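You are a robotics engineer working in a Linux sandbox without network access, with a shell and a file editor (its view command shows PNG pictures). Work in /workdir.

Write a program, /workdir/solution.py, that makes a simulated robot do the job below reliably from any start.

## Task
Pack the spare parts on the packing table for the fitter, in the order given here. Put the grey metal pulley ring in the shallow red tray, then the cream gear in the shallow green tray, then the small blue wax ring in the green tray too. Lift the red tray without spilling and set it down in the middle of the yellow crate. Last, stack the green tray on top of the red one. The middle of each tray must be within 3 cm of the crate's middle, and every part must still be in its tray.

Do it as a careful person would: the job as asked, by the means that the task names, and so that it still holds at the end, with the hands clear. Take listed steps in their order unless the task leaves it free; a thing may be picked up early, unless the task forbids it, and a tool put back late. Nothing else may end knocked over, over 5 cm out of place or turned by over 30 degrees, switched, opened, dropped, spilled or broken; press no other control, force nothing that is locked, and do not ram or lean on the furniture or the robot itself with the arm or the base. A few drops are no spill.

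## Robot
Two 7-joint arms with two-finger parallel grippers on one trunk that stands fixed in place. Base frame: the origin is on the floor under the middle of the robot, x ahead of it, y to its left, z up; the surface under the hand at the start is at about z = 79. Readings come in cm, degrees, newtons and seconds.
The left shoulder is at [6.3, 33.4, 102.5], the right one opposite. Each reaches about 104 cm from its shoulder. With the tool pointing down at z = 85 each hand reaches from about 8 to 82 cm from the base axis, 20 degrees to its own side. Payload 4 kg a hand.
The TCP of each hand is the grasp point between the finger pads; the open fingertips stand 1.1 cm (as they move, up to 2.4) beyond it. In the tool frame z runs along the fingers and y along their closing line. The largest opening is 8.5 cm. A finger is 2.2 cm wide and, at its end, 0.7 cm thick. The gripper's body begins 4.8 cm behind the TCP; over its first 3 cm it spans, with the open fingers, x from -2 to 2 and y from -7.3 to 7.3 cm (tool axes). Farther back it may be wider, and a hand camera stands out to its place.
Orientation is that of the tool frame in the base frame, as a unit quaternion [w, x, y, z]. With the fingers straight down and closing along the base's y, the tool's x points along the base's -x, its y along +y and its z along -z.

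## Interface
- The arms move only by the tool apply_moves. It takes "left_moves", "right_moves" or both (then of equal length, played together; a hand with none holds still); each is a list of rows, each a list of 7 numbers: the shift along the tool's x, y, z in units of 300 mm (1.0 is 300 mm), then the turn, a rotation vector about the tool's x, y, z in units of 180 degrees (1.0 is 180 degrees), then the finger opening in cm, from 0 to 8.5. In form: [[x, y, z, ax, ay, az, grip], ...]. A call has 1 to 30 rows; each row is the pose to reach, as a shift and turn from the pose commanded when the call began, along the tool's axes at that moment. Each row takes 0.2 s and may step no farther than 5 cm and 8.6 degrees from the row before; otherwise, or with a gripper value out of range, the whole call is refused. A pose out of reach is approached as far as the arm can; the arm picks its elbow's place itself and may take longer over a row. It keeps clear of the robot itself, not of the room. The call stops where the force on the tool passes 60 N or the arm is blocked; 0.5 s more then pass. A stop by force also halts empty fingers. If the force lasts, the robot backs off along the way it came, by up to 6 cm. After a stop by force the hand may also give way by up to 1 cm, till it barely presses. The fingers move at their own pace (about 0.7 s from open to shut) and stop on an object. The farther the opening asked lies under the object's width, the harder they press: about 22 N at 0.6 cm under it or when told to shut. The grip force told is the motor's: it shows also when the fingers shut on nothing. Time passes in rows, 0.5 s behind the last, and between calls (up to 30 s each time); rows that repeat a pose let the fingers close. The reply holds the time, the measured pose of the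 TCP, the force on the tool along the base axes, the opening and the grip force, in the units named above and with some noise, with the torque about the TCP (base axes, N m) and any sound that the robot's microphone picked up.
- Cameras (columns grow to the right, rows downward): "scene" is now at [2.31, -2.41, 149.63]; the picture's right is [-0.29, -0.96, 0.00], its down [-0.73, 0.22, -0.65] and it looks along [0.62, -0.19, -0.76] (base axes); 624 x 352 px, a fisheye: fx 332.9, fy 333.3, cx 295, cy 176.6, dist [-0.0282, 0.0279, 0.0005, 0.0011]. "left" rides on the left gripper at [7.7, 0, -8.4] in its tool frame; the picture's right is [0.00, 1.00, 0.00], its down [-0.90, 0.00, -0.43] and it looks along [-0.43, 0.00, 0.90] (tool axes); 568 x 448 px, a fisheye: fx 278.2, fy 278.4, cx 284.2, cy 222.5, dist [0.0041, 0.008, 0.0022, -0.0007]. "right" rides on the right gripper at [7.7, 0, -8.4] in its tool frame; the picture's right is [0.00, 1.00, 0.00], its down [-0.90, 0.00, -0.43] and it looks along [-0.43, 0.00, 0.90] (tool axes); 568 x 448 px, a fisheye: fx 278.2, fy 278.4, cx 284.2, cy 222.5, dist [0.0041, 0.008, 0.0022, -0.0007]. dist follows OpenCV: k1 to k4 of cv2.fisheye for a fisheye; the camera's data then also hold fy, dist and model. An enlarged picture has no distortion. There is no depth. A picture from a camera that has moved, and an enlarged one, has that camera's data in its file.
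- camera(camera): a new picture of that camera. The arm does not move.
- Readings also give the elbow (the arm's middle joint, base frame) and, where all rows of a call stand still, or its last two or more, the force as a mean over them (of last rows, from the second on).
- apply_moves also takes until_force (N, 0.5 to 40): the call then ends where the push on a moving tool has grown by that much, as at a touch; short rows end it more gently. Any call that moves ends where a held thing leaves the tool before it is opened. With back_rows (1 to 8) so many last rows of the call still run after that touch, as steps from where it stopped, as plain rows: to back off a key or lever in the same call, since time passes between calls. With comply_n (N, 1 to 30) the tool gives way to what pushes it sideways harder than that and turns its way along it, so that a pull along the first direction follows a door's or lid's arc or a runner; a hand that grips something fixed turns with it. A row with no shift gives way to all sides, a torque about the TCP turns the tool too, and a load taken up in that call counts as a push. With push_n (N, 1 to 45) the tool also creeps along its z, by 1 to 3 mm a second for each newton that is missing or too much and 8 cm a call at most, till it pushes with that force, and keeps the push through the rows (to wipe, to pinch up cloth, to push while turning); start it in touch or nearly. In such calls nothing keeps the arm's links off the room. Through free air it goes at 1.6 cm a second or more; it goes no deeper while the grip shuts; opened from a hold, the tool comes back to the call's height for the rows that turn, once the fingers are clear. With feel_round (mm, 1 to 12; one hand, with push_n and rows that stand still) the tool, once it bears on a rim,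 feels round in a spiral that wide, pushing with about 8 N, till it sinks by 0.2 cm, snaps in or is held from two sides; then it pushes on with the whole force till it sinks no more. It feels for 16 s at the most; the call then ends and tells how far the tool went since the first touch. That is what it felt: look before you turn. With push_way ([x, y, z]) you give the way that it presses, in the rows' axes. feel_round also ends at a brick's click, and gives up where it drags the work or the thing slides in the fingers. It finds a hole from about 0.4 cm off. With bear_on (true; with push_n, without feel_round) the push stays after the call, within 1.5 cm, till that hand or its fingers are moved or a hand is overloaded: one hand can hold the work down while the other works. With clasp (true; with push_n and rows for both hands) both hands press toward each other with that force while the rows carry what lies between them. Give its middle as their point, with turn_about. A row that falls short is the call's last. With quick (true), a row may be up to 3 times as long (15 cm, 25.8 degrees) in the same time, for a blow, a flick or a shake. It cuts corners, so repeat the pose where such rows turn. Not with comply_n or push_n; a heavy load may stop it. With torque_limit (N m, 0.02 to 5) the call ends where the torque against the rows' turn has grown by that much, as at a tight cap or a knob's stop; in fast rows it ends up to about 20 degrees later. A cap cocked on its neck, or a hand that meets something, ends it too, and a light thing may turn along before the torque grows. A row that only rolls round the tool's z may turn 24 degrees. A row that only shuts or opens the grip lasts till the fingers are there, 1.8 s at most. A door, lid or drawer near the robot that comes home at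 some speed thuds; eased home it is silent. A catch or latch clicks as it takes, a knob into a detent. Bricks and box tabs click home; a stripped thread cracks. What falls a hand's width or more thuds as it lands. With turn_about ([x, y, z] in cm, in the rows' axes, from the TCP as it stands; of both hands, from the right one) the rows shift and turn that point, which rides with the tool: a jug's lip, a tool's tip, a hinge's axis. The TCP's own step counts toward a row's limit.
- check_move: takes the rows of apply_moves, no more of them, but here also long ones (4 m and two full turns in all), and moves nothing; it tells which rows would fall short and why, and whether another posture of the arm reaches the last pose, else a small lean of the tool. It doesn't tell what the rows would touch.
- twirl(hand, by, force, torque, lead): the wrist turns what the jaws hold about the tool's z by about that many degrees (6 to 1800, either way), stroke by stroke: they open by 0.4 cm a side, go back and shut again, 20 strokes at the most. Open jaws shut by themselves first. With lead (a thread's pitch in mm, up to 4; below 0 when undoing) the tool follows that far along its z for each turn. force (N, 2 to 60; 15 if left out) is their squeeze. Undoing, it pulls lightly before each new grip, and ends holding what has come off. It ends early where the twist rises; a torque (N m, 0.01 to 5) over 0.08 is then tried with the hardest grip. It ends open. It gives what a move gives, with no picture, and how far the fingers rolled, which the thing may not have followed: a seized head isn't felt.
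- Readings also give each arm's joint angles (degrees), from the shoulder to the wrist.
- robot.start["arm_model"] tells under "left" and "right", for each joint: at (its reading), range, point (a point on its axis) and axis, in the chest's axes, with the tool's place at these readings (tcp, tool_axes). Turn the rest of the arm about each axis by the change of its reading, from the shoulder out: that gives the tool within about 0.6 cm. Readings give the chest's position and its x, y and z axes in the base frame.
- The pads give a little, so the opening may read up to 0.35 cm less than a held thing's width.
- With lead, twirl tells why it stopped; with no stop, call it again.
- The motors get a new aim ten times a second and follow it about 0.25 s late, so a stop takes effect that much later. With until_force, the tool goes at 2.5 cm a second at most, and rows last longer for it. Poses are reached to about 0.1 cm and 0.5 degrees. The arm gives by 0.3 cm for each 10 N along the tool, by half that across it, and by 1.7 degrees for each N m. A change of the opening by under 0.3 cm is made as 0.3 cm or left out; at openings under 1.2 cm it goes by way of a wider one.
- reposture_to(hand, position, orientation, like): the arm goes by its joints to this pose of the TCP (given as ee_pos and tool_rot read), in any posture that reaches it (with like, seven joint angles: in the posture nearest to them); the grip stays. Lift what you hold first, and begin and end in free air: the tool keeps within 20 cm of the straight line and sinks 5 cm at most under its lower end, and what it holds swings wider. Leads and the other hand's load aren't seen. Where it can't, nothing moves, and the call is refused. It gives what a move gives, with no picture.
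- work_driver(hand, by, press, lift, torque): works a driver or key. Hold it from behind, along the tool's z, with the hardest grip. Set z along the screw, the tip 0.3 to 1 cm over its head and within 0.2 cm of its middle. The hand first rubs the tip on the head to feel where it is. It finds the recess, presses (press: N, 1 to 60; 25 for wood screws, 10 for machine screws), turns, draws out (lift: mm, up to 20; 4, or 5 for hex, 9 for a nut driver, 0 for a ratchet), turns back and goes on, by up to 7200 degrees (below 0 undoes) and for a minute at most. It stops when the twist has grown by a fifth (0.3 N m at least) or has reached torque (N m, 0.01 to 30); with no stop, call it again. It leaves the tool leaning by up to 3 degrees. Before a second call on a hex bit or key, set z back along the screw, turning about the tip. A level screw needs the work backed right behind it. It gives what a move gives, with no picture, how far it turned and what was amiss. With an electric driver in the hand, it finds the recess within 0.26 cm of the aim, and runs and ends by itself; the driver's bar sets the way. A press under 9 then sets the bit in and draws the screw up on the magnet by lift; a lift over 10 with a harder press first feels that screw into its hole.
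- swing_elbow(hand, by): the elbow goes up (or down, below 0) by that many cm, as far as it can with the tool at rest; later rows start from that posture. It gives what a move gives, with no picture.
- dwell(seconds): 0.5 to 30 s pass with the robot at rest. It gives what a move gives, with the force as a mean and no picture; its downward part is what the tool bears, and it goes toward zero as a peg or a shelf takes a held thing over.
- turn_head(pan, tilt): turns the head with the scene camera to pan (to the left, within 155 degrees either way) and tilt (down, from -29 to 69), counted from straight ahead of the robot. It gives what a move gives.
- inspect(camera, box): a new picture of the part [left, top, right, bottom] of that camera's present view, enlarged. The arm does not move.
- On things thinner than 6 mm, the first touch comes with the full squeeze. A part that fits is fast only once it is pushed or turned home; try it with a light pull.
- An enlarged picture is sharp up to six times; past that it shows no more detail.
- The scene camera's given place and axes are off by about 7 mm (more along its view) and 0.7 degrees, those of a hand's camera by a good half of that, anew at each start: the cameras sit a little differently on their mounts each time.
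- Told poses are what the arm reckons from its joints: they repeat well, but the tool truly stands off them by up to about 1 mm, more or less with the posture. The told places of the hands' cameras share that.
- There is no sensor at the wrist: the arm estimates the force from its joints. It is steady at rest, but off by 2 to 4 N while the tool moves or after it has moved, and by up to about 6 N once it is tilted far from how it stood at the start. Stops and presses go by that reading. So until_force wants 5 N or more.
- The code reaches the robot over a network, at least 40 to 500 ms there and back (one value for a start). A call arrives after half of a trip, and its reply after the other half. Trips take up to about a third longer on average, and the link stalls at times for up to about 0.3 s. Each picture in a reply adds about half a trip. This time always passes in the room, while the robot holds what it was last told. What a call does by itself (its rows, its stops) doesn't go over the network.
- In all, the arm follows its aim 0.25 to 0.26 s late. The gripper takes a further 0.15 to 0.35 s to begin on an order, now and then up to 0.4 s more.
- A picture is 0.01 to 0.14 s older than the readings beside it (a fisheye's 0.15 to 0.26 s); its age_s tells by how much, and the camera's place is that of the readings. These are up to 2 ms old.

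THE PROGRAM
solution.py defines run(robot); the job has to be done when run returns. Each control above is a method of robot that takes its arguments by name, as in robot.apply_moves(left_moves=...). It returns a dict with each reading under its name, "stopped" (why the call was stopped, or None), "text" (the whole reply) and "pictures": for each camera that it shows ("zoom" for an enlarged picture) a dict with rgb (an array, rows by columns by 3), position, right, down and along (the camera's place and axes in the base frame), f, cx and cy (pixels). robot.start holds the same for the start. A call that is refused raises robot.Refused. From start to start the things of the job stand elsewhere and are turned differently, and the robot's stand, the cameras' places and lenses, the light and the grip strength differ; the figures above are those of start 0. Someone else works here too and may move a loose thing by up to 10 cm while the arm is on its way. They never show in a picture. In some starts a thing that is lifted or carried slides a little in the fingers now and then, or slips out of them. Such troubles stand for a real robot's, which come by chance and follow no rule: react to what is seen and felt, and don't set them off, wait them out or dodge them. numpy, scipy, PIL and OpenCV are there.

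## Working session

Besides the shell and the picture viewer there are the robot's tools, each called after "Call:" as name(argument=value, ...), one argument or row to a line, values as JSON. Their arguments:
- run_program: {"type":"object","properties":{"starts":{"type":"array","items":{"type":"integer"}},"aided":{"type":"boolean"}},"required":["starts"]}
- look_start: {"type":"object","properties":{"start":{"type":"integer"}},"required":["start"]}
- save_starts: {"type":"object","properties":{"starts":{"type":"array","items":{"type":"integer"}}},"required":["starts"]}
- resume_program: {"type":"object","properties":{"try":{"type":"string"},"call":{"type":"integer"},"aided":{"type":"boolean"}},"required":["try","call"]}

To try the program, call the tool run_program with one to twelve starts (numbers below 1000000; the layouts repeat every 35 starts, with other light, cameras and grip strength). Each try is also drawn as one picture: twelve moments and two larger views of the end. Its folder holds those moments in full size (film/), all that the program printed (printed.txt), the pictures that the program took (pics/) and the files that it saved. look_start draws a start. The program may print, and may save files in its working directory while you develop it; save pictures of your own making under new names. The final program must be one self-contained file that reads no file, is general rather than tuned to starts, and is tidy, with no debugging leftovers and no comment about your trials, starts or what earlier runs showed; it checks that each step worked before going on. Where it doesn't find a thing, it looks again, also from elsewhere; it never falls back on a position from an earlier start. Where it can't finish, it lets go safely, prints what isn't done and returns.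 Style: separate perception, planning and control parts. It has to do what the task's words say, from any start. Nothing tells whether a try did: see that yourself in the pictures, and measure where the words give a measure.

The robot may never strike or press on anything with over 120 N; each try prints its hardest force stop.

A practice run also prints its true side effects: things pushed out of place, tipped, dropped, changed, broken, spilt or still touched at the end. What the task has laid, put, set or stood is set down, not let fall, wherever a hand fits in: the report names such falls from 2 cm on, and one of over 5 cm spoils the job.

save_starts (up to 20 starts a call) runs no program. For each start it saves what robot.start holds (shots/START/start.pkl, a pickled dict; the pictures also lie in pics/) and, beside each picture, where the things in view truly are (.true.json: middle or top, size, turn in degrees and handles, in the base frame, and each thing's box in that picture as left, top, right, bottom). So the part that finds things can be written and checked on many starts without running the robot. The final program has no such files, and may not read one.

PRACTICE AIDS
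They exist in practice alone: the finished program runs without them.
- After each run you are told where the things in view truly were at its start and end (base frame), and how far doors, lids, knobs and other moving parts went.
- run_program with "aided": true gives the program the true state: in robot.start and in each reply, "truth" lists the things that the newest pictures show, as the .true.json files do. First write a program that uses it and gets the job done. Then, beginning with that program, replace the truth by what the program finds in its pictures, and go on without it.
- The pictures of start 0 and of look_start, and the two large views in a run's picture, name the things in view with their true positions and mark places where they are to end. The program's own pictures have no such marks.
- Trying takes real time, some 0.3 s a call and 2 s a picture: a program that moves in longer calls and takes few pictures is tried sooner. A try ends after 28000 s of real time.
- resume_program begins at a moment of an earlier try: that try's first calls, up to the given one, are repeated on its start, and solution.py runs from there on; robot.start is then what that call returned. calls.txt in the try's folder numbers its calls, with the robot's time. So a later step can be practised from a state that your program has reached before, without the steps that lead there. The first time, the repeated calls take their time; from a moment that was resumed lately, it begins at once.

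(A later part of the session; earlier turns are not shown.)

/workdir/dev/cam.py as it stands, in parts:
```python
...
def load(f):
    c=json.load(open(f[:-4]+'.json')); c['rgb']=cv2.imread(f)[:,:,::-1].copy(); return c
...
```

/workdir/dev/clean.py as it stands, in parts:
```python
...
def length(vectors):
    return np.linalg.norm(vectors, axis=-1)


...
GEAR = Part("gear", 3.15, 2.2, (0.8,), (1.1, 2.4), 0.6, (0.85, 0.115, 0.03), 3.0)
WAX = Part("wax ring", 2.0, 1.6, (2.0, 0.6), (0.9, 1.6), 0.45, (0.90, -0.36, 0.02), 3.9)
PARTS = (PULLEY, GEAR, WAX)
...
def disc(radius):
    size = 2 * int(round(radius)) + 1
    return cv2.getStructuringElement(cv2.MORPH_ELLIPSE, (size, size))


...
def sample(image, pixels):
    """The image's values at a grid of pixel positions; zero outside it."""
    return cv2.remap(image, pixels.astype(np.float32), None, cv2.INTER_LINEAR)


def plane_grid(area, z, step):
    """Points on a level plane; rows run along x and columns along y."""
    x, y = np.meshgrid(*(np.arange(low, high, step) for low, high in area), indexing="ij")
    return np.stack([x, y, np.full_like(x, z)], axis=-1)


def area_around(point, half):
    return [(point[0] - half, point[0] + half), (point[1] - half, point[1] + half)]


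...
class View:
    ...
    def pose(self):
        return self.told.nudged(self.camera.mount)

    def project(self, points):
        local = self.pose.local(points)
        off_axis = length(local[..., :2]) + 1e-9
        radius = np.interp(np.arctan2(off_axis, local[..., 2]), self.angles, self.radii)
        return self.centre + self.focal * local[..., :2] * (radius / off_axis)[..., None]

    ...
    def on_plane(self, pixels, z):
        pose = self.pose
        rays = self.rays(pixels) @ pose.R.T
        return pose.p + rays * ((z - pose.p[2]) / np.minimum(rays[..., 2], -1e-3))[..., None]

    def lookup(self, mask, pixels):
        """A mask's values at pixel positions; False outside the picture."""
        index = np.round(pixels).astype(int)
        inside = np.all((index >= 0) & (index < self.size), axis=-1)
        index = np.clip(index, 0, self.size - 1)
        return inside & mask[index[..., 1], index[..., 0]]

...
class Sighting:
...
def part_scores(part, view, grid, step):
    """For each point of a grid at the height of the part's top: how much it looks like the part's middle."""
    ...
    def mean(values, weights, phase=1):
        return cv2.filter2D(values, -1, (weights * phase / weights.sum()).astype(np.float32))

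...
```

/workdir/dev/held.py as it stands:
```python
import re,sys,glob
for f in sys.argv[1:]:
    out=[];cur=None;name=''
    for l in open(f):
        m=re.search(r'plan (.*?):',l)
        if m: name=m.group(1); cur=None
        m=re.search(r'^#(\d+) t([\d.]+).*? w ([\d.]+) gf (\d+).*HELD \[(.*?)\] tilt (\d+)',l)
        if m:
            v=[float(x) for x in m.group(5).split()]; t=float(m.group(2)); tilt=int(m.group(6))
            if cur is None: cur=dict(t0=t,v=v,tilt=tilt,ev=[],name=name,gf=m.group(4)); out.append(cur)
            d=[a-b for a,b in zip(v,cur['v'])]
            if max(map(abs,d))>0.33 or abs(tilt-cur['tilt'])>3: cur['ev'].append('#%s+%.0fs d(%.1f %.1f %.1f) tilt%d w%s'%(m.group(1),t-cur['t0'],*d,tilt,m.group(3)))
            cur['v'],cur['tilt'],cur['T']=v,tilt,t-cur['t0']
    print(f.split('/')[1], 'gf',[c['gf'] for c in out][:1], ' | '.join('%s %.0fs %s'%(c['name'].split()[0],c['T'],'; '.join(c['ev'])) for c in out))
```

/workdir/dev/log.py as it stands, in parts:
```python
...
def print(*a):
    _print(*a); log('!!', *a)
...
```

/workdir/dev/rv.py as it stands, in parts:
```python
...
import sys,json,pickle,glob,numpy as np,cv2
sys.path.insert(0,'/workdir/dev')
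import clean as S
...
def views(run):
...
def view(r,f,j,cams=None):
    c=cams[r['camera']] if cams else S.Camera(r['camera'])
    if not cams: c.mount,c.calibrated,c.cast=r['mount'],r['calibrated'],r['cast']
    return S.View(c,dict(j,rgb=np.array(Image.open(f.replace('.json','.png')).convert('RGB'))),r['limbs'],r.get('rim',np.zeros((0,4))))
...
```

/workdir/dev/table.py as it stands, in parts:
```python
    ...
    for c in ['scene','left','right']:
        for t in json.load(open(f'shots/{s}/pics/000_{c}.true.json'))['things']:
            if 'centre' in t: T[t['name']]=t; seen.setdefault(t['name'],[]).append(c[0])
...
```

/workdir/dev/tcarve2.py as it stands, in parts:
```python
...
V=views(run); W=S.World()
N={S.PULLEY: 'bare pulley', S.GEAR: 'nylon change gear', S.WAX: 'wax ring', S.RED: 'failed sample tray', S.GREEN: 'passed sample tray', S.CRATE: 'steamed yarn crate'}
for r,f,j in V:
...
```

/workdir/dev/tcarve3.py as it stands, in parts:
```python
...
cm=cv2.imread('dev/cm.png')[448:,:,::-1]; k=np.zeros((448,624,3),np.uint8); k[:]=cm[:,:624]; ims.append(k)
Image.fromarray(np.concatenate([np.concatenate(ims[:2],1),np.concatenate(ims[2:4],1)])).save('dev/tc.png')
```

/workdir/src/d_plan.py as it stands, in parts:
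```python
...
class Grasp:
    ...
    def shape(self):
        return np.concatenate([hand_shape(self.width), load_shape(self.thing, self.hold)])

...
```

```bash
cd /workdir && grep -n -E "spot pulley|plan pulley|!!" runs/016_start30/dev.txt | cut -c1-200; grep -n -B3 -A12 "!!" runs/016_start29/dev.txt | cut -c1-220; for f in runs/016_*/dev.txt; do echo $f; python3 dev/held.py $f | cut -c1-160 | head -8; done
```

```text
44:     spot pulley ring by scene: [70.9 31.3 79. ] h-0.0 tilt0.0 ERR [0.2 0.1 0. ] truetilt 0 [0.66] cpu 0.1
50:     spot pulley ring by left: [70.68 31.31 79.  ] h-0.0 tilt0.0 ERR [-0.02  0.11  0.  ] truetilt 0 [0.5, 0.5, 0.44] cpu 0.1
51:     plan pulley ring: left at [70.68 31.31 80.56] h165 tilt0 open 8.5 room 5.9 clutter 6553 cpu 0.0
54:     spot pulley ring by left: NOT SEEN [0.41, 0.41] cpu 0.0
55:!! The pulley ring: it does not show from over it.
59:     spot pulley ring by left: [63.46 37.73 79.  ] h-0.0 tilt0.0 ERR [-0.04  0.13  0.  ] truetilt 0 [0.49, 0.49, 0.47] cpu 0.1
60:     plan pulley ring: left at [63.51 37.7  80.73] h150 tilt10 open 8.5 room 3.4 clutter 6583 cpu 0.0
63:     spot pulley ring by left: NOT SEEN [0.34, 0.34] cpu 0.0
64:!! The pulley ring: it does not show from over it.
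69:     spot pulley ring by left: [63.43 37.66 79.  ] h-0.0 tilt0.0 ERR [-0.07  0.06  0.  ] truetilt 0 [0.44, 0.44, 0.4] cpu 0.1
70:     plan pulley ring: left at [63.48 37.69 80.73] h-150 tilt10 open 8.5 room 2.6 clutter 6790 cpu 0.0
73:     spot pulley ring by left: NOT SEEN [0.19, 0.19] cpu 0.0
74:!! The pulley ring: it does not show from over it.
79:     spot pulley ring by left: [63.44 37.7  79.  ] h-0.0 tilt0.0 ERR [-0.06  0.1   0.  ] truetilt 0 [0.46, 0.46, 0.42] cpu 0.1
80:     plan pulley ring: left at [63.5  37.7  80.73] h180 tilt10 open 8.5 room 3.4 clutter 6783 cpu 0.1
83:     spot pulley ring by left: NOT SEEN [0.22, 0.22] cpu 0.0
84:!! The pulley ring: it does not show from over it.
89:     spot pulley ring by left: [63.46 37.65 79.  ] h-0.0 tilt0.0 ERR [-0.04  0.05  0.  ] truetilt 0 [0.45, 0.45, 0.43] cpu 0.1
90:     plan pulley ring: left at [63.5  37.61 80.73] h135 tilt10 open 8.5 room 2.2 clutter 6782 cpu 0.1
93:     spot pulley ring by left: [63.53 37.65 79.  ] h-0.0 tilt0.0 ERR [0.03 0.05 0.  ] truetilt 0 [0.46, 0.46, 0.41] cpu 0.1
112:     spot pulley ring by left: [30.21 61.97 79.4 ] h-0.0 tilt0.0 ERR [-0.09  0.07  0.  ] truetilt 0 [0.81, 0.8, 0.81, 0.77] cpu 0.1
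175:     spot pulley ring by left: [30.19 62.01 79.4 ] h-0.0 tilt0.0 ERR [-0.11  0.11  0.  ] truetilt 0 [0.81, 0.81, 0.81, 0.78] cpu 0.2
234:     spot pulley ring by left: [36.62 18.8  79.8 ] h-0.0 tilt0.0 ERR [-0.08  0.    0.  ] truetilt 0 [0.72, 0.7, 0.72, 0.69] cpu 0.2
55-#25 t59.3 L rows 11 G -> [74.43 41.06 80.57] h180 tilt0 roll -12 (model -7) w 8.52 gf 0 F [0.1, -0.6, 0.7]   q [ -2  67  15  38 -14  77  12] 
56-#26 t61.1 L rows 1 -> [74.42 41.09 80.61] h180 tilt0 roll -12 (model -7) w 7.75 gf 26 F [-0.1, -0.6, 0.9]   q [ -2  66  16  38 -14  77  12] 
57-#27 t62.6 L rows 19 -> [74.24 41.13 87.5 ] h180 tilt0 roll -12 (model -7) w 5.59 gf 2 F [-1.1, 0.9, -1.2] STOP ['stopped in row 6 (left hand): the held thing left the tool; the commanded pose is now the measured one']
58:!! The pulley ring: it slipped out of the fingers.
59-#28 t63.5 L rows 1 -> [74.25 41.11 87.52] h180 tilt0 roll -12 (model -7) w 0.00 gf 20 F [-0.7, -0.4, -1.6]   q [ -3  63  16  33 -14  85  12] HELD [0.45 0.54 7.52] tilt 0
60-#29 t65.3 L rows 1 -> [74.25 41.11 87.52] h180 tilt0 roll -12 (model -7) w 8.52 gf 0 F [-0.6, -0.5, -1.8]   q [ -3  63  16  33 -14  85  12] 
61-#30 t68.0 L rows 9 -> [68.72 40.49 97.22] h-173 tilt12 roll -8 (model 0) w 8.52 gf 0 F [-1.0, 0.8, -1.2]   q [  2  39  17  66 -12  64   8] 
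62-#31 camera {'camera': 'left'}
63-       sight red tray by left score 0.87 seen [ 8  3  0 18] range 47 ERR [-0.22 -0.21  0.05] yaw 0.2 truetilt 0
64-     spot pulley ring by left: [74.68 40.58 79.  ] h-0.0 tilt0.0 ERR [-0.02 -0.02  0.  ] truetilt 0 [0.49, 0.49, 0.4] cpu 0.1
65-     plan pulley ring: left at [74.62 40.59 80.73] h165 tilt10 open 8.5 room 3.4 clutter 7035 cpu 0.0
66-#32 t71.3 L rows 10 -> [74.67 40.54 85.72] h165 tilt10 roll -29 (model -23) w 8.52 gf 0 F [1.0, 0.2, -0.2]   q [ -5  55   8  55 -13  62  29] 
67-#33 camera {'camera': 'left'}
68-     spot pulley ring by left: [74.67 40.54 79.  ] h-0.0 tilt0.0 ERR [-0.03 -0.06  0.  ] truetilt 0 [0.66, 0.66, 0.61] cpu 0.1
69-#34 t74.4 L rows 11 G -> [74.6  40.56 80.69] h165 tilt10 roll -30 (model -23) w 8.52 gf 0 F [-1.0, -0.3, 0.4]   q [ -5  58   8  58 -13  56  30] 
70-#35 t76.3 L rows 1 -> [74.58 40.58 80.71] h165 tilt10 roll -30 (model -23) w 8.00 gf 26 F [-1.5, 0.4, 0.5]   q [ -5  58   8  58 -13  56  30] 
runs/016_start14/dev.txt
016_start14 gf ['30'] pulley 5s  | gear 5s  | wax 5s  | red 26s  | green 37s 
runs/016_start21/dev.txt
016_start21 gf ['30'] pulley 6s  | gear 6s  | wax 6s  | red 31s  | green 32s 
runs/016_start22/dev.txt
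016_start22 gf ['34'] pulley 6s  | gear 5s  | wax 6s  | red 31s  | green 40s 
runs/016_start23/dev.txt
016_start23 gf ['33'] pulley 4s  | gear 4s  | wax 4s  | red 28s  | green 38s 
runs/016_start24/dev.txt
016_start24 gf ['30'] pulley 5s  | gear 6s  | wax 6s  | red 31s  | green 40s 
runs/016_start26/dev.txt
016_start26 gf ['40'] pulley 4s  | gear 4s  | wax 4s  | red 29s #80+7s d(-0.0 -0.0 0.7) tilt1 w1.20 | green 31s #122+10s d(-0.1 -0.0 0.5) tilt1 w1.20; #131+19s 
runs/016_start27/dev.txt
016_start27 gf ['31'] pulley 6s  | gear 6s  | wax 6s  | red 38s  | green 41s 
runs/016_start28/dev.txt
016_start28 gf ['28'] pulley 5s  | gear 5s  | wax 6s  | red 25s  | green 38s #100+2s d(-0.0 0.1 0.7) tilt1 w1.21; #111+16s d(-0.0 -0.0 0.5) tilt2 w1.21
runs/016_start29/dev.txt
016_start29 gf ['2'] pulley 1s  | pulley 5s  | gear 5s  | wax 5s  | red 22s  | green 30s 
runs/016_start30/dev.txt
016_start30 gf ['35'] pulley 5s  | gear 5s  | wax 5s  | red 42s #117+39s d(-0.1 1.3 -2.4) tilt8 w1.41; #118+42s d(0.1 0.5 -1.6) tilt0 w1.25 | green 46s #131+5s 
runs/016_start33/dev.txt
016_start33 gf ['20'] pulley 5s  | gear 5s  | wax 5s  | red 26s  | green 29s 
runs/016_start34/dev.txt
016_start34 gf ['22'] pulley 6s  | gear 6s  | wax 6s  | red 33s  | green 43s 
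```

```bash
cd /workdir && cat > dev/show.py <<'EOF'
import sys; sys.path.insert(0,'/workdir/dev')
from rv import *
run=sys.argv[1]; ns=[int(a) for a in sys.argv[2:]]
ims=[]
for r,f,j in views(run):
    if r['n'] in ns:
        im=np.array(Image.open(f.replace('.json','.png')).convert('RGB')); k=np.zeros((448,624,3),np.uint8); k[:im.shape[0],:im.shape[1]]=im
        cv2.putText(k,str(r['n']),(5,20),0,.7,(255,0,0),2); ims.append(k)
while len(ims)%2: ims.append(ims[0]*0)
Image.fromarray(np.concatenate([np.concatenate(ims[i:i+2],1) for i in range(0,len(ims),2)])).save('dev/tc.png')
EOF
sed -n 46,95p runs/016_start30/dev.txt | grep camera; sed -n '/^#112/,/^#122/p' runs/016_start30/dev.txt | cut -c1-230
```

```text
#21 camera {'camera': 'left'}
#23 camera {'camera': 'left'}
#25 camera {'camera': 'left'}
#27 camera {'camera': 'left'}
#29 camera {'camera': 'left'}
#31 camera {'camera': 'left'}
#33 camera {'camera': 'left'}
#35 camera {'camera': 'left'}
#37 camera {'camera': 'left'}
#39 camera {'camera': 'left'}
#112 camera {'camera': 'scene'}
       sight yellow crate by scene score 0.81 seen [11 23 19 31] range 83 ERR [-0.05  0.05  0.  ] yaw 0.3 truetilt 0
       sight green tray by scene score 0.99 seen [16 16 21 21] range 90 ERR [-0.   -0.06  0.05] yaw 0.3 truetilt 0
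     in hand red tray: shift [-0.03  0.02  0.1 ] turn [ 0.2  -0.02 -0.08] tilt 24.8 ERR [ 0.07  0.03 -0.01] yaw 0.4 truetilt 25 scores [(0.96, [8, 4, 4, 13]), (1.0, [4, 15, 23, 13])]
       sight yellow crate by left score 0.82 seen [27  0 12 17] range 35 ERR [-0.09 -0.02  0.  ] yaw 0.1 truetilt 0
     spot yellow crate by left: [38.61 24.08 79.  ] h72.1 tilt0.0 ERR [-0.09 -0.02  0.  ] yaw 0.1 truetilt 0  cpu 0.0
#113 t220.0 L rows 2 -> [ 35.72  28.3  104.89] h162 tilt4 roll -14 (model -13) w 1.60 gf 36 F [-0.2, 0.1, -4.0]   q [-18   1 -23 106  -4  74  14] HELD [-0.01  8.33  6.9 ] tilt 25
#114 t221.2 L rows 2 -> [ 36.96  28.85 104.77] h162 tilt4 roll -15 (model -14) w 1.60 gf 36 F [-0.1, -0.6, -4.1]   q [-18   2 -22 104  -3  74  15] HELD [-0.03  8.39  6.88] tilt 25
#115 t222.8 L rows 4 -> [ 40.66  30.88 104.82] h162 tilt4 roll -16 (model -18) w 1.60 gf 36 F [0.6, 0.2, -2.8]   q [-19   7 -21  99  -1  74  16] HELD [-0.08  8.35  6.89] tilt 26
#116 t225.0 L rows 7 -> [40.7  30.92 94.73] h162 tilt4 roll -13 (model -18) w 1.60 gf 36 F [0.4, 0.3, -2.4]   q [-19  14 -23 112   2  56  13] HELD [-0.01  8.37  6.9 ] tilt 26
#117 t228.1 L rows 12 -> [41.74 33.92 86.32] h162 tilt4 roll -16 (model -23) w 1.41 gf 35 F [0.3, 0.0, -2.2]   q [-21  24 -20 117   6  41  16] HELD [-0.08  9.68  4.47] tilt 8
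#118 t230.7 L rows 9 G -> [41.8  33.93 83.47] h162 tilt3 roll -13 (model -22) w 1.25 gf 36 F [-0.8, -0.9, 0.5] STOP  q [-18  27 -18 119   8  35  13] HELD [ 0.01 10.16  2.85] tilt 0
#119 t232.1 L rows 1 -> [41.71 33.86 83.48] h162 tilt4 roll -14 (model -22) w 3.04 gf 0 F [-0.1, -0.4, 0.0]   q [-18  27 -18 119   8  35  14] 
#120 t235.0 L rows 11 -> [36.76 24.63 99.89] h165 tilt0 roll 3 (model -0) w 3.04 gf 0 F [2.2, 0.8, -0.7]   q [ -9   6 -27 110   3  65  -3] 
#121 camera {'camera': 'left'}
       sight yellow crate by left score 0.99 seen [27 16 17 24] range 30 ERR [-0.08 -0.05  0.  ] yaw 0.4 truetilt 0
       sight red tray by left score 0.99 seen [16 16 21 21] range 29 ERR [0.02 0.01 0.05] yaw 0.2 truetilt 0
       sight red tray by left score 0.99 seen [16 16 21 21] range 29 ERR [0.02 0.01 0.05] yaw 0.2 truetilt 0
     spot red tray by left: [38.52 24.11 79.4 ] h72.2 tilt0.0 ERR [0.02 0.01 0.05] yaw 0.2 truetilt 0  cpu 0.1
     spot pulley ring by left: [36.62 18.8  79.8 ] h-0.0 tilt0.0 ERR [-0.08  0.    0.  ] truetilt 0 [0.72, 0.7, 0.72, 0.69] cpu 0.2
#122 t239.3 L rows 14 -> [ 27.97  51.98 106.01] h-135 tilt0 roll 4 (model 4) w 3.04 gf 0 F [1.5, -1.3, -0.4]   q [-37  -2   4 106   0  76  -4] 
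```

```bash
cd /workdir && python3 dev/show.py runs/016_start30 21 23 27 31 35 39
```

```text
(no output)
```

View /workdir/dev/tc.png

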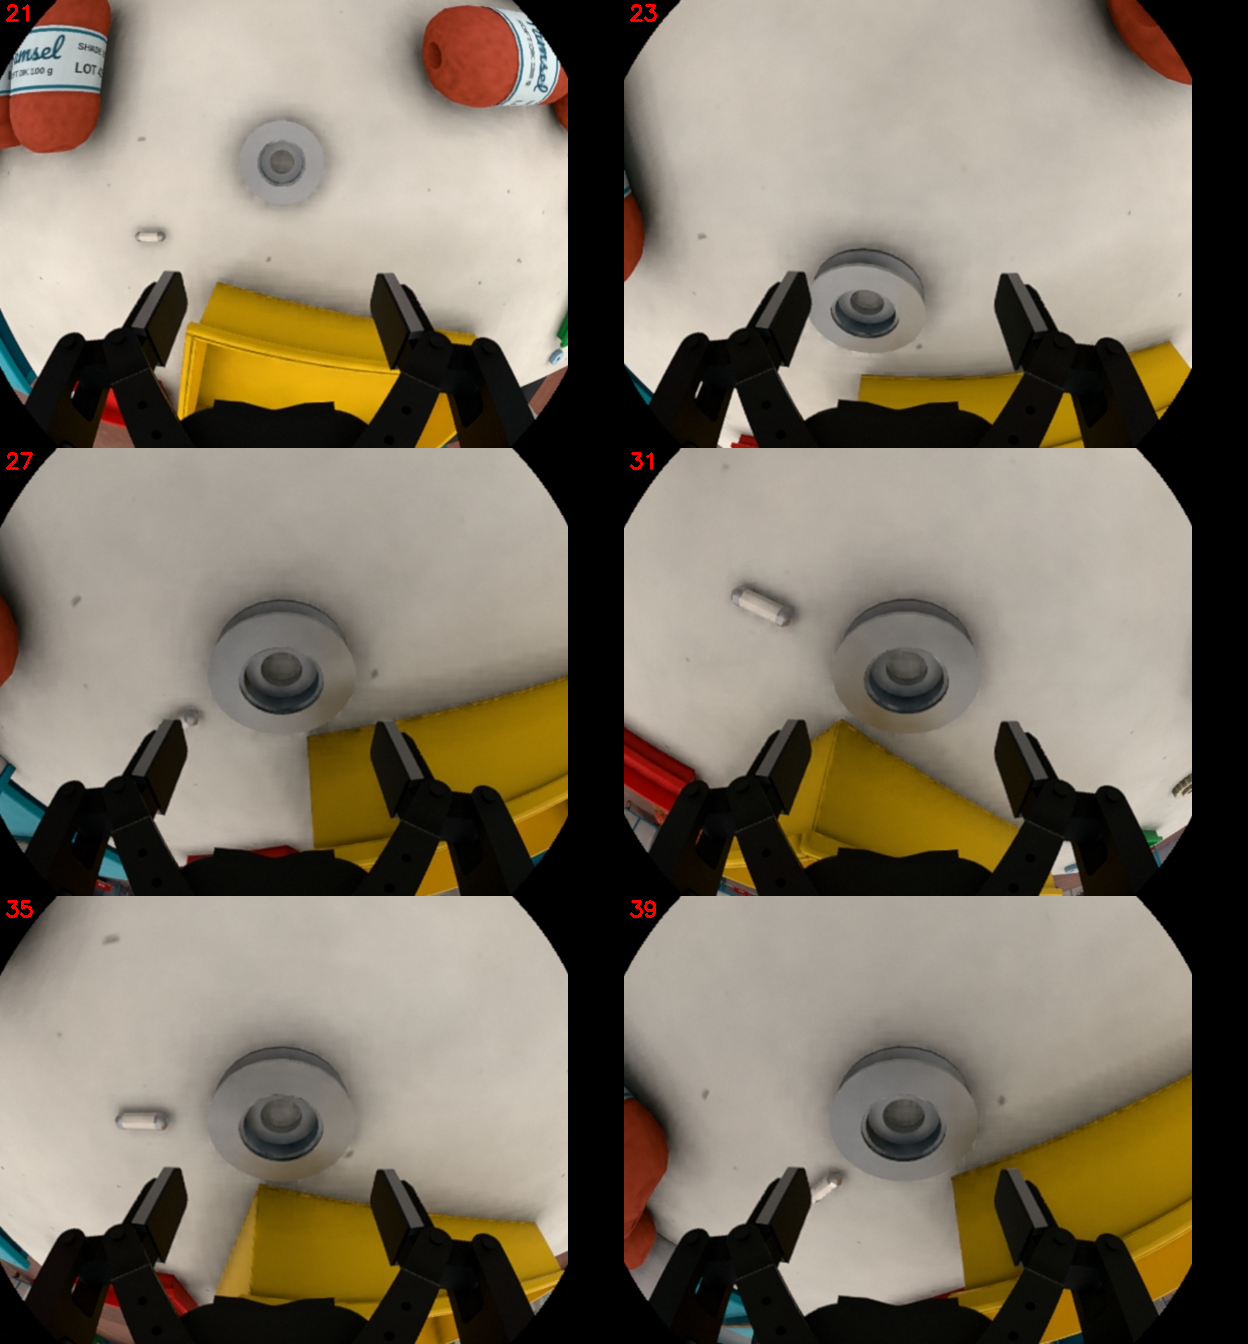

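```bash
cd /workdir && cat > dev/tscore.py <<'EOF'
"""true and false part scores in all recorded hand views"""
import sys; sys.path.insert(0,'/workdir/dev')
from rv import *
N={S.PULLEY: 'bare pulley', S.GEAR: 'nylon change gear', S.WAX: 'wax ring'}
out=[]
for run in sys.argv[1:]:
    for r,f,j in views(run):
        if r['camera']=='scene' or not r['calibrated']: continue
        tf=f.replace('.json','.true.json')
        v=view(r,f,j); eye=v.pose.p
        for part,n in N.items():
            t=r['truth'].get(n)
            if not t: continue
            c=np.array(t['centre']); z=c[2]-part.height/2
            px=v.project(c+[0,0,part.height/2])
            for zz in {79.0, round(z,1) if z<85 else 79.0}:
                half=min(32,1.4*(eye[2]-zz)); m=part.radius+.6
                g=S.plane_grid([(a-m,b+m) for a,b in S.area_around(eye,half)],zz+part.height,0.2); k=int(m/.2)
                sc=S.part_scores(part,v,g,0.2)[k:-k,k:-k]; g=g[k:-k,k:-k]
                on=v.on_plane(px,zz+part.height)
                d=S.length(g[...,:2]-on[:2])
                fs=np.where(d>4.5,sc,0); i=np.unravel_index(fs.argmax(),fs.shape)
                true=sc[d<0.6].max() if (d<0.6).any() and abs(zz-z)<0.15 else np.nan
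                rgb=None
                if true==true:
                    a=np.linspace(0,6.28,40); rr=np.mean(part.face)
                    pp=v.project(np.column_stack([c[0]+rr*np.cos(a),c[1]+rr*np.sin(a),np.full(40,z+part.height)]))
                    vis=v.lookup(~v.hidden,pp).mean(); R,G,B=S.sample(v.rgb,pp[None]).mean(axis=(0,1)); L=(R+G+B)/3+1e-3
                    rgb=(round(float(L),2),round(float((R-B)/L),2),round(float((G-(R+B)/2)/L),2),round(float(vis),2))
                out.append(dict(run=run,n=r['n'],part=part.name,z=zz,true=true,false=fs.max(),at=g[i],rng=S.length(c-eye),hd=S.length((c-eye)[:2]),rgb=rgb,c=c))
pickle.dump(out,open('dev/scores.pkl','wb'))
for part in N:
    o=[x for x in out if x['part']==part.name]
    print(part.name,'worst false:',[(x['run'][-7:],x['n'],round(float(x['false']),2),np.round(x['at']).tolist()) for x in sorted(o,key=lambda x:-x['false'])[:6]])
    t=[x for x in o if x['true']==x['true'] and x['hd']<16 and x['rgb'][3]>0.8 and x['z']<84]
    print('  n',len(t),'worst true:',[(x['run'][-7:],x['n'],round(float(x['true']),2),x['z'],x['rgb'][:3]) for x in sorted(t,key=lambda x:x['true'])[:12]])
    print('  colour percentiles',np.percentile([x['rgb'][:3] for x in t],[0,5,50,95,100],axis=0).T.round(2).tolist())
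EOF
time python3 dev/tscore.py runs/016_*
```

```text
pulley ring worst false: [('start24', 21, 0.34, [90.0, 47.0, 81.0]), ('start30', 23, 0.34, [68.0, 34.0, 81.0]), ('start14', 21, 0.33, [90.0, 57.0, 81.0]), ('start34', 22, 0.33, [90.0, 52.0, 81.0]), ('start22', 21, 0.33, [89.0, 57.0, 81.0]), ('start34', 26, 0.32, [90.0, 52.0, 81.0])]
  n 108 worst true: [('start14', 135, 0.0, np.float64(79.8), (0.51, -0.16, 0.36)), ('start21', 130, 0.0, np.float64(79.8), (0.63, -0.18, 0.3)), ('start22', 140, 0.0, np.float64(79.8), (0.53, -0.19, 0.41)), ('start23', 149, 0.0, np.float64(79.8), (0.56, -0.14, 0.36)), ('start24', 139, 0.0, np.float64(79.8), (0.62, -0.2, 0.31)), ('start26', 147, 0.0, np.float64(79.8), (0.61, -0.22, 0.35)), ('start27', 141, 0.0, np.float64(79.8), (0.49, -0.17, 0.42)), ('start28', 133, 0.0, np.float64(79.8), (0.5, -0.17, 0.44)), ('start29', 138, 0.0, np.float64(79.8), (0.62, -0.18, 0.32)), ('start33', 146, 0.0, np.float64(79.8), (0.49, -0.19, 0.42)), ('start34', 147, 0.0, np.float64(79.8), (0.57, -0.2, 0.36)), ('start29', 123, 0.0, np.float64(79.8), (0.34, -0.6, 1.42))]
  colour percentiles [[0.26, 0.33, 0.72, 0.81, 0.84], [-0.69, -0.61, -0.09, -0.06, 0.05], [-0.02, -0.02, -0.01, 1.35, 1.42]]
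gear worst false: [('start21', 115, 0.44, [61.0, -28.0, 81.0]), ('start27', 23, 0.4, [116.0, 18.0, 81.0]), ('start33', 52, 0.38, [45.0, 4.0, 81.0]), ('start33', 131, 0.36, [70.0, 13.0, 81.0]), ('start28', 50, 0.34, [37.0, -14.0, 81.0]), ('start29', 123, 0.32, [66.0, -16.0, 81.0])]
  n 93 worst true: [('start24', 102, 0.79, np.float64(79.4), (0.7, 0.12, 0.05)), ('start22', 102, 0.84, np.float64(79.4), (0.74, 0.14, 0.05)), ('start23', 107, 0.85, np.float64(79.4), (0.76, 0.15, 0.05)), ('start23', 40, 0.85, 79.0, (0.72, 0.15, 0.04)), ('start30', 54, 0.85, 79.0, (0.67, 0.15, 0.04)), ('start27', 36, 0.86, 79.0, (0.81, 0.14, 0.03)), ('start14', 38, 0.86, 79.0, (0.68, 0.12, 0.03)), ('start33', 114, 0.86, np.float64(79.4), (0.76, 0.12, 0.04)), ('start27', 38, 0.86, 79.0, (0.73, 0.15, 0.03)), ('start21', 51, 0.86, np.float64(79.4), (0.84, 0.13, 0.04)), ('start21', 37, 0.87, 79.0, (0.81, 0.13, 0.03)), ('start27', 103, 0.87, np.float64(79.4), (0.81, 0.14, 0.04))]
  colour percentiles [[0.67, 0.68, 0.78, 0.82, 0.84], [0.1, 0.11, 0.13, 0.15, 0.16], [0.02, 0.03, 0.04, 0.05, 0.06]]
wax ring worst false: [('start33', 27, 0.33, [89.0, 7.0, 81.0]), ('start27', 36, 0.32, [101.0, -24.0, 81.0]), ('start28', 36, 0.31, [95.0, -23.0, 81.0]), ('start14', 38, 0.28, [99.0, -3.0, 81.0]), ('start27', 38, 0.28, [100.0, -17.0, 81.0]), ('start33', 23, 0.28, [89.0, 7.0, 81.0])]
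  n 68 worst true: [('start33', 66, 0.68, 79.0, (0.82, -0.39, 0.02)), ('start14', 50, 0.77, 79.0, (0.85, -0.36, 0.02)), ('start30', 68, 0.77, 79.0, (0.84, -0.38, 0.02)), ('start23', 54, 0.77, 79.0, (0.87, -0.38, 0.02)), ('start21', 51, 0.78, 79.0, (0.98, -0.37, 0.02)), ('start33', 64, 0.78, 79.0, (0.85, -0.38, 0.02)), ('start28', 52, 0.78, 79.0, (0.87, -0.39, 0.03)), ('start21', 53, 0.79, 79.0, (0.91, -0.38, 0.02)), ('start24', 52, 0.79, 79.0, (0.87, -0.36, 0.02)), ('start34', 57, 0.79, 79.0, (0.89, -0.36, 0.02)), ('start14', 52, 0.79, 79.0, (0.86, -0.37, 0.02)), ('start34', 59, 0.79, 79.0, (0.95, -0.37, 0.02))]
  colour percentiles [[0.82, 0.85, 0.91, 0.96, 1.0], [-0.39, -0.39, -0.38, -0.36, -0.33], [0.02, 0.02, 0.02, 0.03, 0.03]]
real	1m24.985s
user	1m21.097s
sys	0m5.141s
```

```bash
cd /workdir && cat > dev/tpul.py <<'EOF'
"""cache rectified crops of the pulley (true) and full grids (false) """
import sys; sys.path.insert(0,'/workdir/dev')
from rv import *
P=S.PULLEY; out=[]
for run in sys.argv[1:]:
    for r,f,j in views(run):
        if r['camera']=='scene' or not r['calibrated']: continue
        t=r['truth'].get('bare pulley')
        if not t: continue
        v=view(r,f,j); c=np.array(t['centre']); z=c[2]-1; eye=v.pose.p
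        if S.length((c-eye)[:2])>18 or z>79.5: continue
        g=S.plane_grid(S.area_around(c,6),z+2,0.1); px=v.project(g)
        im=S.sample(v.rgb,px); vis=v.lookup(~v.hidden,px)
        if vis[30:90,30:90].mean()<.8: continue
        g2=S.plane_grid(S.area_around(c,6),z+2,0.2)
        out.append((S.part_scores(P,v,g2,0.2)[25:35,25:35].max(),im,run[-2:],r['n'],z))
out.sort(key=lambda o:o[0]); out=[o for o in out if o[4]<79.2][:40]
ims=[]
for s,im,a,n,z in out:
    im=cv2.resize(np.clip(im*220,0,255).astype(np.uint8),(160,160)); cv2.putText(im,'%s/%d %.2f'%(a,n,s),(2,12),0,.4,(255,0,0)); ims.append(im)
while len(ims)%8: ims.append(ims[0]*0)
Image.fromarray(np.concatenate([np.concatenate(ims[i:i+8],1) for i in range(0,len(ims),8)])).save('dev/tc.png')
EOF
python3 dev/tpul.py runs/016_*
```

```text
(no output)
```

View /workdir/dev/tc.png

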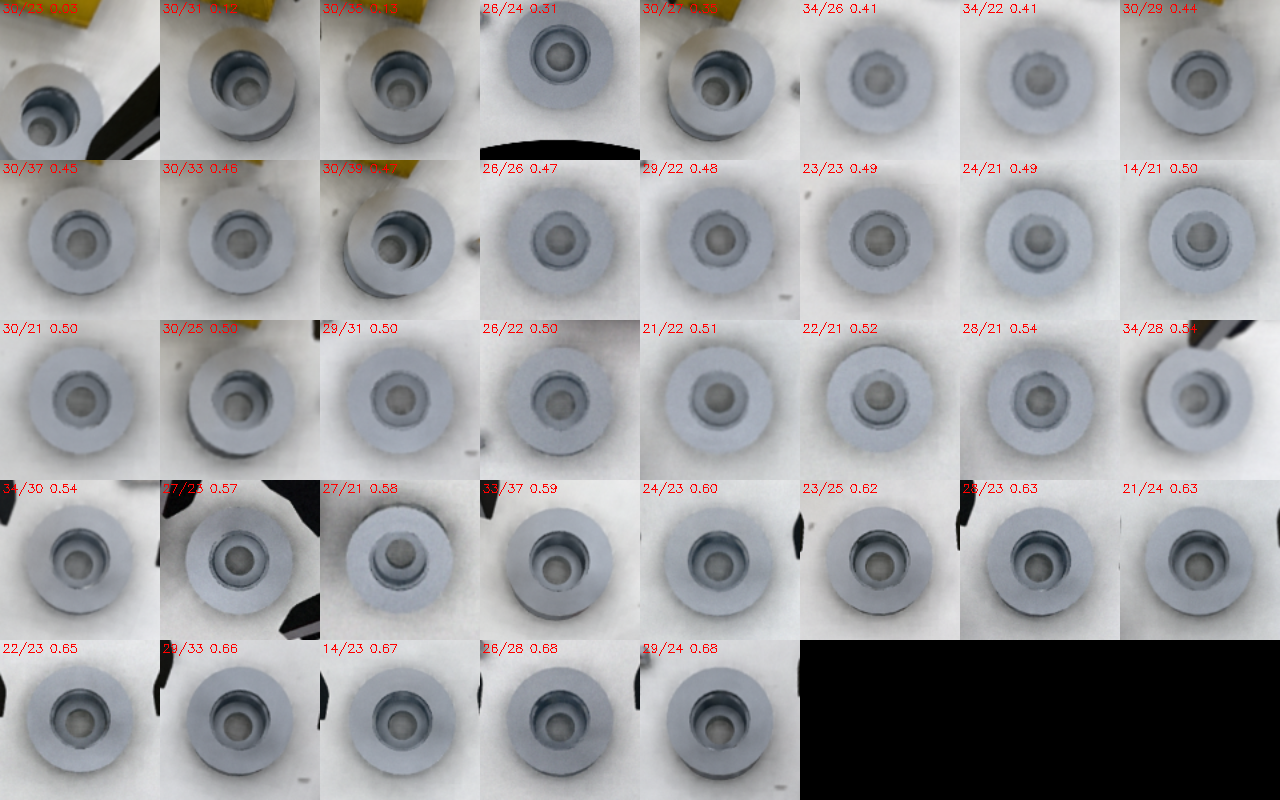

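```bash
cd /workdir && cat > dev/tpul2.py <<'EOF'
import sys; sys.path.insert(0,'/workdir/dev')
from rv import *
import os
P=S.PULLEY
def data():
    D=[]
    for run in sorted(glob.glob('runs/016_*')):
        for r,f,j in views(run):
            if not r['calibrated'] and r['camera']!='scene': continue
            t=r['truth'].get('bare pulley')
            if not t: continue
            c=np.array(t['centre']); z=c[2]-1
            if r['camera']=='scene':
                if r['n']>8: continue
                r=dict(r,mount=[x for x,_,_ in views(run) if x['camera']=='scene'][-1]['mount'])
            v=view(r,f,j); eye=v.pose.p
            zz=z if z<79.9 else 79.0
            step=0.3 if r['camera']=='scene' else 0.2
            area=S.WORK_AREA if r['camera']=='scene' else S.area_around(eye,min(32,1.4*(eye[2]-zz))+4.6)
            g=S.plane_grid(area,zz+2,step); px=v.project(g)
            on=v.on_plane(v.project(c+[0,0,1]),zz+2)
            D.append(dict(run=run[-2:],n=r['n'],cam=r['camera'],step=step,im=S.sample(v.rgb,px).astype(np.float16),vis=v.lookup(~v.hidden,px),d=S.length(g[...,:2]-on[:2]).astype(np.float16),ok=abs(zz-z)<.1 and (r['camera']=='scene' or S.length((c-eye)[:2])<18),z=z,g0=g[0,0]))
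    return D
if os.path.exists('/tmp/pul.pkl'): D=pickle.load(open('/tmp/pul.pkl','rb'))
else: D=data(); pickle.dump(D,open('/tmp/pul.pkl','wb'))
def feats(x,soft):
    step=x['step']; image=x['im'].astype(np.float32); visible=x['vis'].astype(np.float32); part=P
    reach=np.arange(-int(part.radius/step)-3,int(part.radius/step)+4)*step
    X,Y=np.meshgrid(reach,reach,indexing='ij'); radius,angle=np.hypot(X,Y),np.arctan2(Y,X)
    mean=lambda v,w,ph=1: cv2.filter2D(v,-1,(w*ph/w.sum()).astype(np.float32))
    blur=step; smooth=cv2.GaussianBlur(image,(0,0),0.8)
    ax,ay=np.gradient(smooth,axis=(0,1)); usable=cv2.erode(visible,S.disc(2))
    g2=(ax**2+ay**2).sum(axis=2); w=usable/(g2+soft**2)
    even,odd=(ax**2-ay**2).sum(axis=2)*w,2*(ax*ay).sum(axis=2)*w
    rings=[np.exp(-.5*((radius-c)/blur)**2) for c in part.circles]
    R=[mean(even,r,np.cos(2*angle))+mean(odd,r,np.sin(2*angle)) for r in rings]
    face=(radius>2.6)&(radius<3.5); red,green,blue=np.moveaxis(mean(image,face),2,0); L=(red+green+blue)/3+1e-3
    return dict(o=R[0],i=R[1],L=L,w=(red-blue)/L,t=(green-(red+blue)/2)/L,busy=mean(usable*g2/(g2+.04**2),face),dark=1-mean(image.mean(axis=2),radius<2.0)/L,vis=mean(visible,face)>.7)
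def ev(name,soft,fn):
    T,F={'scene':[],'hand':[]},{'scene':[],'hand':[]}
    for x in D:
        f=FE[soft][id(x)]; s=fn(f)*f['vis']; k='scene' if x['cam']=='scene' else 'hand'
        d=x['d']; fs=np.where(d>6,s,0); i=np.unravel_index(fs.argmax(),fs.shape)
        F[k].append((round(float(fs.max()),2),x['run'],x['n']))
        if x['ok'] and (d<.8).any() and f['vis'][d<.8].all() and (x['run'],x['n']) not in (('30',23),('26',24)): T[k].append((round(float(s[d<.8].max()),2),x['run'],x['n']))
    for k in T: print(name,soft,k,'T',sorted(T[k])[:5],'F',sorted(F[k])[::-1][:4])
col=lambda f,w0,sw: np.exp(-.5*(((f['L']-.7)/.25)**2+((f['w']-w0)/sw)**2+((f['t']+.01)/.12)**2))
rd=lambda f: np.maximum(f['o']+f['i'],0)/2
for soft in (0.04,0.025):
    FE={soft:{id(x):{k:v.astype(np.float16) for k,v in feats(x,soft).items()} for x in D}}
    ev('old',soft,lambda f: rd(f)*col(f,-.1,.075))
    ev('wide',soft,lambda f: rd(f)*col(f,-.06,.15))
    ev('wide+dark',soft,lambda f: rd(f)*col(f,-.06,.15)*np.clip(f['dark']/.15,0,1))
    ev('wide+dark25',soft,lambda f: rd(f)*col(f,-.06,.15)*np.clip(f['dark']/.25,0,1))
    ev('wide+busy',soft,lambda f: rd(f)*col(f,-.06,.15)*(1-f['busy']))
    ev('wide+dark+busy',soft,lambda f: rd(f)*col(f,-.06,.15)*np.clip(f['dark']/.15,0,1)*(1-f['busy']))
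EOF
free -g | head -2; time python3 dev/tpul2.py
```

```text
               total        used        free      shared  buff/cache   available
Mem:               3           0           3           0           0           3
old 0.04 scene T [(0.15, '33', 8), (0.39, '34', 7), (0.55, '22', 6), (0.59, '14', 5), (0.6, '27', 6)] F [(0.3, '33', 8), (0.27, '30', 6), (0.27, '24', 6), (0.26, '27', 6)]
old 0.04 hand T [(0.0, '14', 120), (0.0, '14', 135), (0.0, '21', 115), (0.0, '21', 130), (0.0, '22', 125)] F [(0.34, '24', 21), (0.33, '34', 22), (0.33, '22', 21), (0.33, '14', 21)]
wide 0.04 scene T [(0.49, '33', 8), (0.54, '22', 6), (0.57, '14', 5), (0.58, '21', 7), (0.58, '28', 6)] F [(0.3, '30', 6), (0.29, '33', 8), (0.29, '21', 7), (0.28, '34', 7)]
wide 0.04 hand T [(0.0, '14', 120), (0.0, '14', 135), (0.0, '21', 115), (0.0, '21', 130), (0.0, '22', 125)] F [(0.4, '26', 41), (0.4, '21', 39), (0.36, '34', 43), (0.36, '29', 46)]
wide+dark 0.04 scene T [(0.49, '33', 8), (0.54, '22', 6), (0.57, '14', 5), (0.58, '21', 7), (0.58, '28', 6)] F [(0.28, '27', 6), (0.27, '34', 7), (0.26, '30', 6), (0.26, '28', 6)]
wide+dark 0.04 hand T [(0.0, '14', 120), (0.0, '14', 135), (0.0, '21', 115), (0.0, '21', 130), (0.0, '22', 125)] F [(0.4, '21', 39), (0.35, '21', 51), (0.32, '14', 33), (0.31, '24', 48)]
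wide+dark25 0.04 scene T [(0.49, '33', 8), (0.54, '22', 6), (0.57, '14', 5), (0.58, '21', 7), (0.58, '28', 6)] F [(0.23, '28', 6), (0.23, '26', 7), (0.22, '27', 6), (0.21, '23', 8)]
wide+dark25 0.04 hand T [(0.0, '14', 120), (0.0, '14', 135), (0.0, '21', 115), (0.0, '21', 130), (0.0, '22', 125)] F [(0.4, '21', 39), (0.34, '21', 51), (0.32, '14', 33), (0.31, '14', 65)]
wide+busy 0.04 scene T [(0.2, '33', 8), (0.27, '34', 7), (0.3, '22', 6), (0.34, '24', 6), (0.34, '27', 6)] F [(0.16, '34', 7), (0.16, '30', 6), (0.15, '33', 8), (0.15, '21', 7)]
wide+busy 0.04 hand T [(0.0, '14', 120), (0.0, '14', 135), (0.0, '21', 115), (0.0, '21', 130), (0.0, '22', 125)] F [(0.24, '21', 39), (0.23, '33', 66), (0.2, '33', 50), (0.19, '33', 56)]
wide+dark+busy 0.04 scene T [(0.2, '33', 8), (0.27, '34', 7), (0.3, '22', 6), (0.34, '24', 6), (0.34, '27', 6)] F [(0.16, '34', 7), (0.14, '29', 7), (0.14, '28', 6), (0.14, '24', 6)]
wide+dark+busy 0.04 hand T [(0.0, '14', 120), (0.0, '14', 135), (0.0, '21', 115), (0.0, '21', 130), (0.0, '22', 125)] F [(0.24, '21', 39), (0.17, '33', 56), (0.17, '30', 68), (0.17, '24', 52)]
old 0.025 scene T [(0.17, '33', 8), (0.44, '34', 7), (0.61, '22', 6), (0.64, '14', 5), (0.66, '27', 6)] F [(0.33, '33', 8), (0.3, '30', 6), (0.29, '27', 6), (0.29, '24', 6)]
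old 0.025 hand T [(0.0, '14', 120), (0.0, '14', 135), (0.0, '21', 115), (0.0, '21', 130), (0.0, '22', 125)] F [(0.37, '24', 21), (0.36, '34', 22), (0.36, '24', 48), (0.36, '22', 21)]
wide 0.025 scene T [(0.55, '33', 8), (0.59, '22', 6), (0.61, '14', 5), (0.64, '28', 6), (0.65, '21', 7)] F [(0.38, '30', 6), (0.35, '27', 6), (0.33, '34', 7), (0.33, '28', 6)]
wide 0.025 hand T [(0.0, '14', 120), (0.0, '14', 135), (0.0, '21', 115), (0.0, '21', 130), (0.0, '22', 125)] F [(0.5, '26', 41), (0.47, '34', 43), (0.47, '29', 46), (0.46, '24', 36)]
wide+dark 0.025 scene T [(0.55, '33', 8), (0.59, '22', 6), (0.61, '14', 5), (0.64, '28', 6), (0.65, '21', 7)] F [(0.35, '27', 6), (0.34, '30', 6), (0.33, '34', 7), (0.33, '28', 6)]
wide+dark 0.025 hand T [(0.0, '14', 120), (0.0, '14', 135), (0.0, '21', 115), (0.0, '21', 130), (0.0, '22', 125)] F [(0.43, '21', 39), (0.38, '21', 51), (0.36, '24', 48), (0.35, '14', 33)]
wide+dark25 0.025 scene T [(0.55, '33', 8), (0.59, '22', 6), (0.61, '14', 5), (0.64, '28', 6), (0.65, '21', 7)] F [(0.3, '28', 6), (0.29, '26', 7), (0.28, '27', 6), (0.27, '23', 8)]
wide+dark25 0.025 hand T [(0.0, '14', 120), (0.0, '14', 135), (0.0, '21', 115), (0.0, '21', 130), (0.0, '22', 125)] F [(0.43, '21', 39), (0.37, '21', 51), (0.35, '14', 33), (0.34, '14', 65)]
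wide+busy 0.025 scene T [(0.23, '33', 8), (0.29, '34', 7), (0.33, '22', 6), (0.37, '24', 6), (0.38, '14', 5)] F [(0.21, '30', 6), (0.2, '34', 7), (0.18, '33', 8), (0.18, '28', 6)]
wide+busy 0.025 hand T [(0.0, '14', 120), (0.0, '14', 135), (0.0, '21', 115), (0.0, '21', 130), (0.0, '22', 125)] F [(0.28, '33', 66), (0.25, '21', 39), (0.24, '33', 50), (0.21, '33', 56)]
wide+dark+busy 0.025 scene T [(0.23, '33', 8), (0.29, '34', 7), (0.33, '22', 6), (0.37, '24', 6), (0.38, '14', 5)] F [(0.2, '34', 7), (0.18, '28', 6), (0.18, '24', 6), (0.17, '30', 6)]
wide+dark+busy 0.025 hand T [(0.0, '14', 120), (0.0, '14', 135), (0.0, '21', 115), (0.0, '21', 130), (0.0, '22', 125)] F [(0.25, '21', 39), (0.2, '33', 66), (0.2, '33', 50), (0.2, '30', 68)]
real	1m31.346s
user	1m30.358s
sys	0m1.748s
```

```bash
cd /workdir && python3 - <<'EOF'
s=open('dev/tpul2.py').read()
s=s.replace("if x['ok'] and (d<.8)","if x['ok'] and x['z']<79.6 and (d<.8)")
s=s.replace("x['run'],x['n']))\n        if","x['run'],x['n'],(x['g0'][:2]+np.array(i)*x['step']).round().tolist(),[round(float(f[q][i]),2) for q in ('o','i','L','w','busy','dark')]))\n        if")
s=s[:s.index("for soft in")]+"""
for soft in (0.03,):
    FE={soft:{id(x):{k:v.astype(np.float16) for k,v in feats(x,soft).items()} for x in D}}
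    ev('dark25',soft,lambda f: rd(f)*col(f,-.07,.12)*np.clip(f['dark']/.25,0,1))
    ev('dark20',soft,lambda f: rd(f)*col(f,-.07,.12)*np.clip(f['dark']/.20,0,1))
    ev('geo dark20',soft,lambda f: np.sqrt(np.maximum(f['o'],0)*np.maximum(f['i'],0))*col(f,-.07,.12)*np.clip(f['dark']/.20,0,1))
    ev('geo dark20 busy',soft,lambda f: np.sqrt(np.maximum(f['o'],0)*np.maximum(f['i'],0))*col(f,-.07,.12)*np.clip(f['dark']/.20,0,1)*(1-f['busy']))
"""
s=s.replace("sorted(F[k])[::-1][:4])","'\\n     '.join(map(str,['']+sorted(F[k])[::-1][:3])))")
open('dev/tpul2.py','w').write(s)
EOF
python3 dev/tpul2.py
```

```text
dark25 0.03 scene T [(0.45, '33', 8), (0.58, '22', 6), (0.6, '14', 5), (0.6, '34', 7), (0.62, '28', 6)] F 
     (0.27, '28', 6, [32.0, -41.0], [0.29, 0.64, 0.94, -0.05, 0.53, 0.24])
     (0.26, '26', 7, [35.0, -52.0], [0.25, 0.6, 0.91, -0.04, 0.47, 0.23])
     (0.25, '27', 6, [33.0, -38.0], [0.36, 0.6, 0.95, -0.05, 0.61, 0.21])
dark25 0.03 hand T [(0.34, '30', 31), (0.39, '30', 35), (0.49, '34', 22), (0.49, '34', 26), (0.53, '26', 26)] F 
     (0.4, '21', 39, [57.0, -25.0], [0.35, 0.54, 0.73, -0.03, 0.41, 0.28])
     (0.32, '21', 51, [57.0, -25.0], [0.4, 0.47, 0.76, 0.01, 0.52, 0.24])
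     (0.29, '34', 55, [31.0, -20.0], [0.23, 0.61, 0.9, -0.04, 0.61, 0.25])
dark20 0.03 scene T [(0.45, '33', 8), (0.58, '22', 6), (0.6, '14', 5), (0.6, '34', 7), (0.62, '28', 6)] F 
     (0.31, '27', 6, [33.0, -38.0], [0.4, 0.65, 0.94, -0.04, 0.58, 0.2])
     (0.3, '28', 6, [32.0, -42.0], [0.29, 0.69, 0.94, -0.04, 0.51, 0.22])
     (0.29, '26', 7, [35.0, -52.0], [0.25, 0.6, 0.91, -0.04, 0.47, 0.23])
dark20 0.03 hand T [(0.34, '30', 31), (0.39, '30', 35), (0.49, '34', 22), (0.49, '34', 26), (0.53, '26', 26)] F 
     (0.4, '21', 39, [57.0, -25.0], [0.35, 0.54, 0.73, -0.03, 0.41, 0.28])
     (0.33, '21', 51, [57.0, -25.0], [0.4, 0.47, 0.76, 0.01, 0.52, 0.24])
     (0.31, '34', 55, [31.0, -20.0], [0.22, 0.58, 0.87, -0.04, 0.67, 0.2])
geo dark20 0.03 scene T [(0.45, '33', 8), (0.58, '22', 6), (0.59, '34', 7), (0.6, '14', 5), (0.62, '27', 6)] F 
     (0.3, '27', 6, [33.0, -38.0], [0.4, 0.65, 0.94, -0.04, 0.58, 0.2])
     (0.27, '28', 6, [32.0, -42.0], [0.29, 0.69, 0.94, -0.04, 0.51, 0.22])
     (0.26, '26', 7, [35.0, -52.0], [0.25, 0.6, 0.91, -0.04, 0.47, 0.23])
geo dark20 0.03 hand T [(0.34, '30', 31), (0.37, '30', 35), (0.44, '34', 22), (0.44, '34', 26), (0.47, '26', 26)] F 
     (0.4, '21', 39, [57.0, -24.0], [0.38, 0.49, 0.71, -0.03, 0.43, 0.27])
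     (0.33, '21', 51, [57.0, -25.0], [0.4, 0.47, 0.76, 0.01, 0.52, 0.24])
     (0.29, '14', 33, [41.0, 21.0], [0.34, 0.48, 0.7, 0.03, 0.6, 0.29])
geo dark20 busy 0.03 scene T [(0.19, '33', 8), (0.26, '34', 7), (0.32, '22', 6), (0.36, '24', 6), (0.36, '27', 6)] F 
     (0.14, '29', 7, [46.0, -39.0], [0.25, 0.64, 0.93, -0.03, 0.45, 0.2])
     (0.14, '28', 6, [32.0, -42.0], [0.29, 0.71, 0.94, -0.03, 0.48, 0.21])
     (0.14, '26', 7, [35.0, -51.0], [0.27, 0.52, 0.91, -0.05, 0.46, 0.22])
geo dark20 busy 0.03 hand T [(0.28, '30', 31), (0.3, '30', 35), (0.42, '34', 22), (0.42, '34', 26), (0.45, '26', 26)] F 
     (0.23, '21', 39, [57.0, -25.0], [0.35, 0.54, 0.73, -0.03, 0.41, 0.28])
     (0.16, '21', 51, [57.0, -25.0], [0.4, 0.47, 0.76, 0.01, 0.52, 0.24])
     (0.14, '34', 55, [32.0, -21.0], [0.3, 0.48, 0.93, -0.07, 0.43, 0.26])
```

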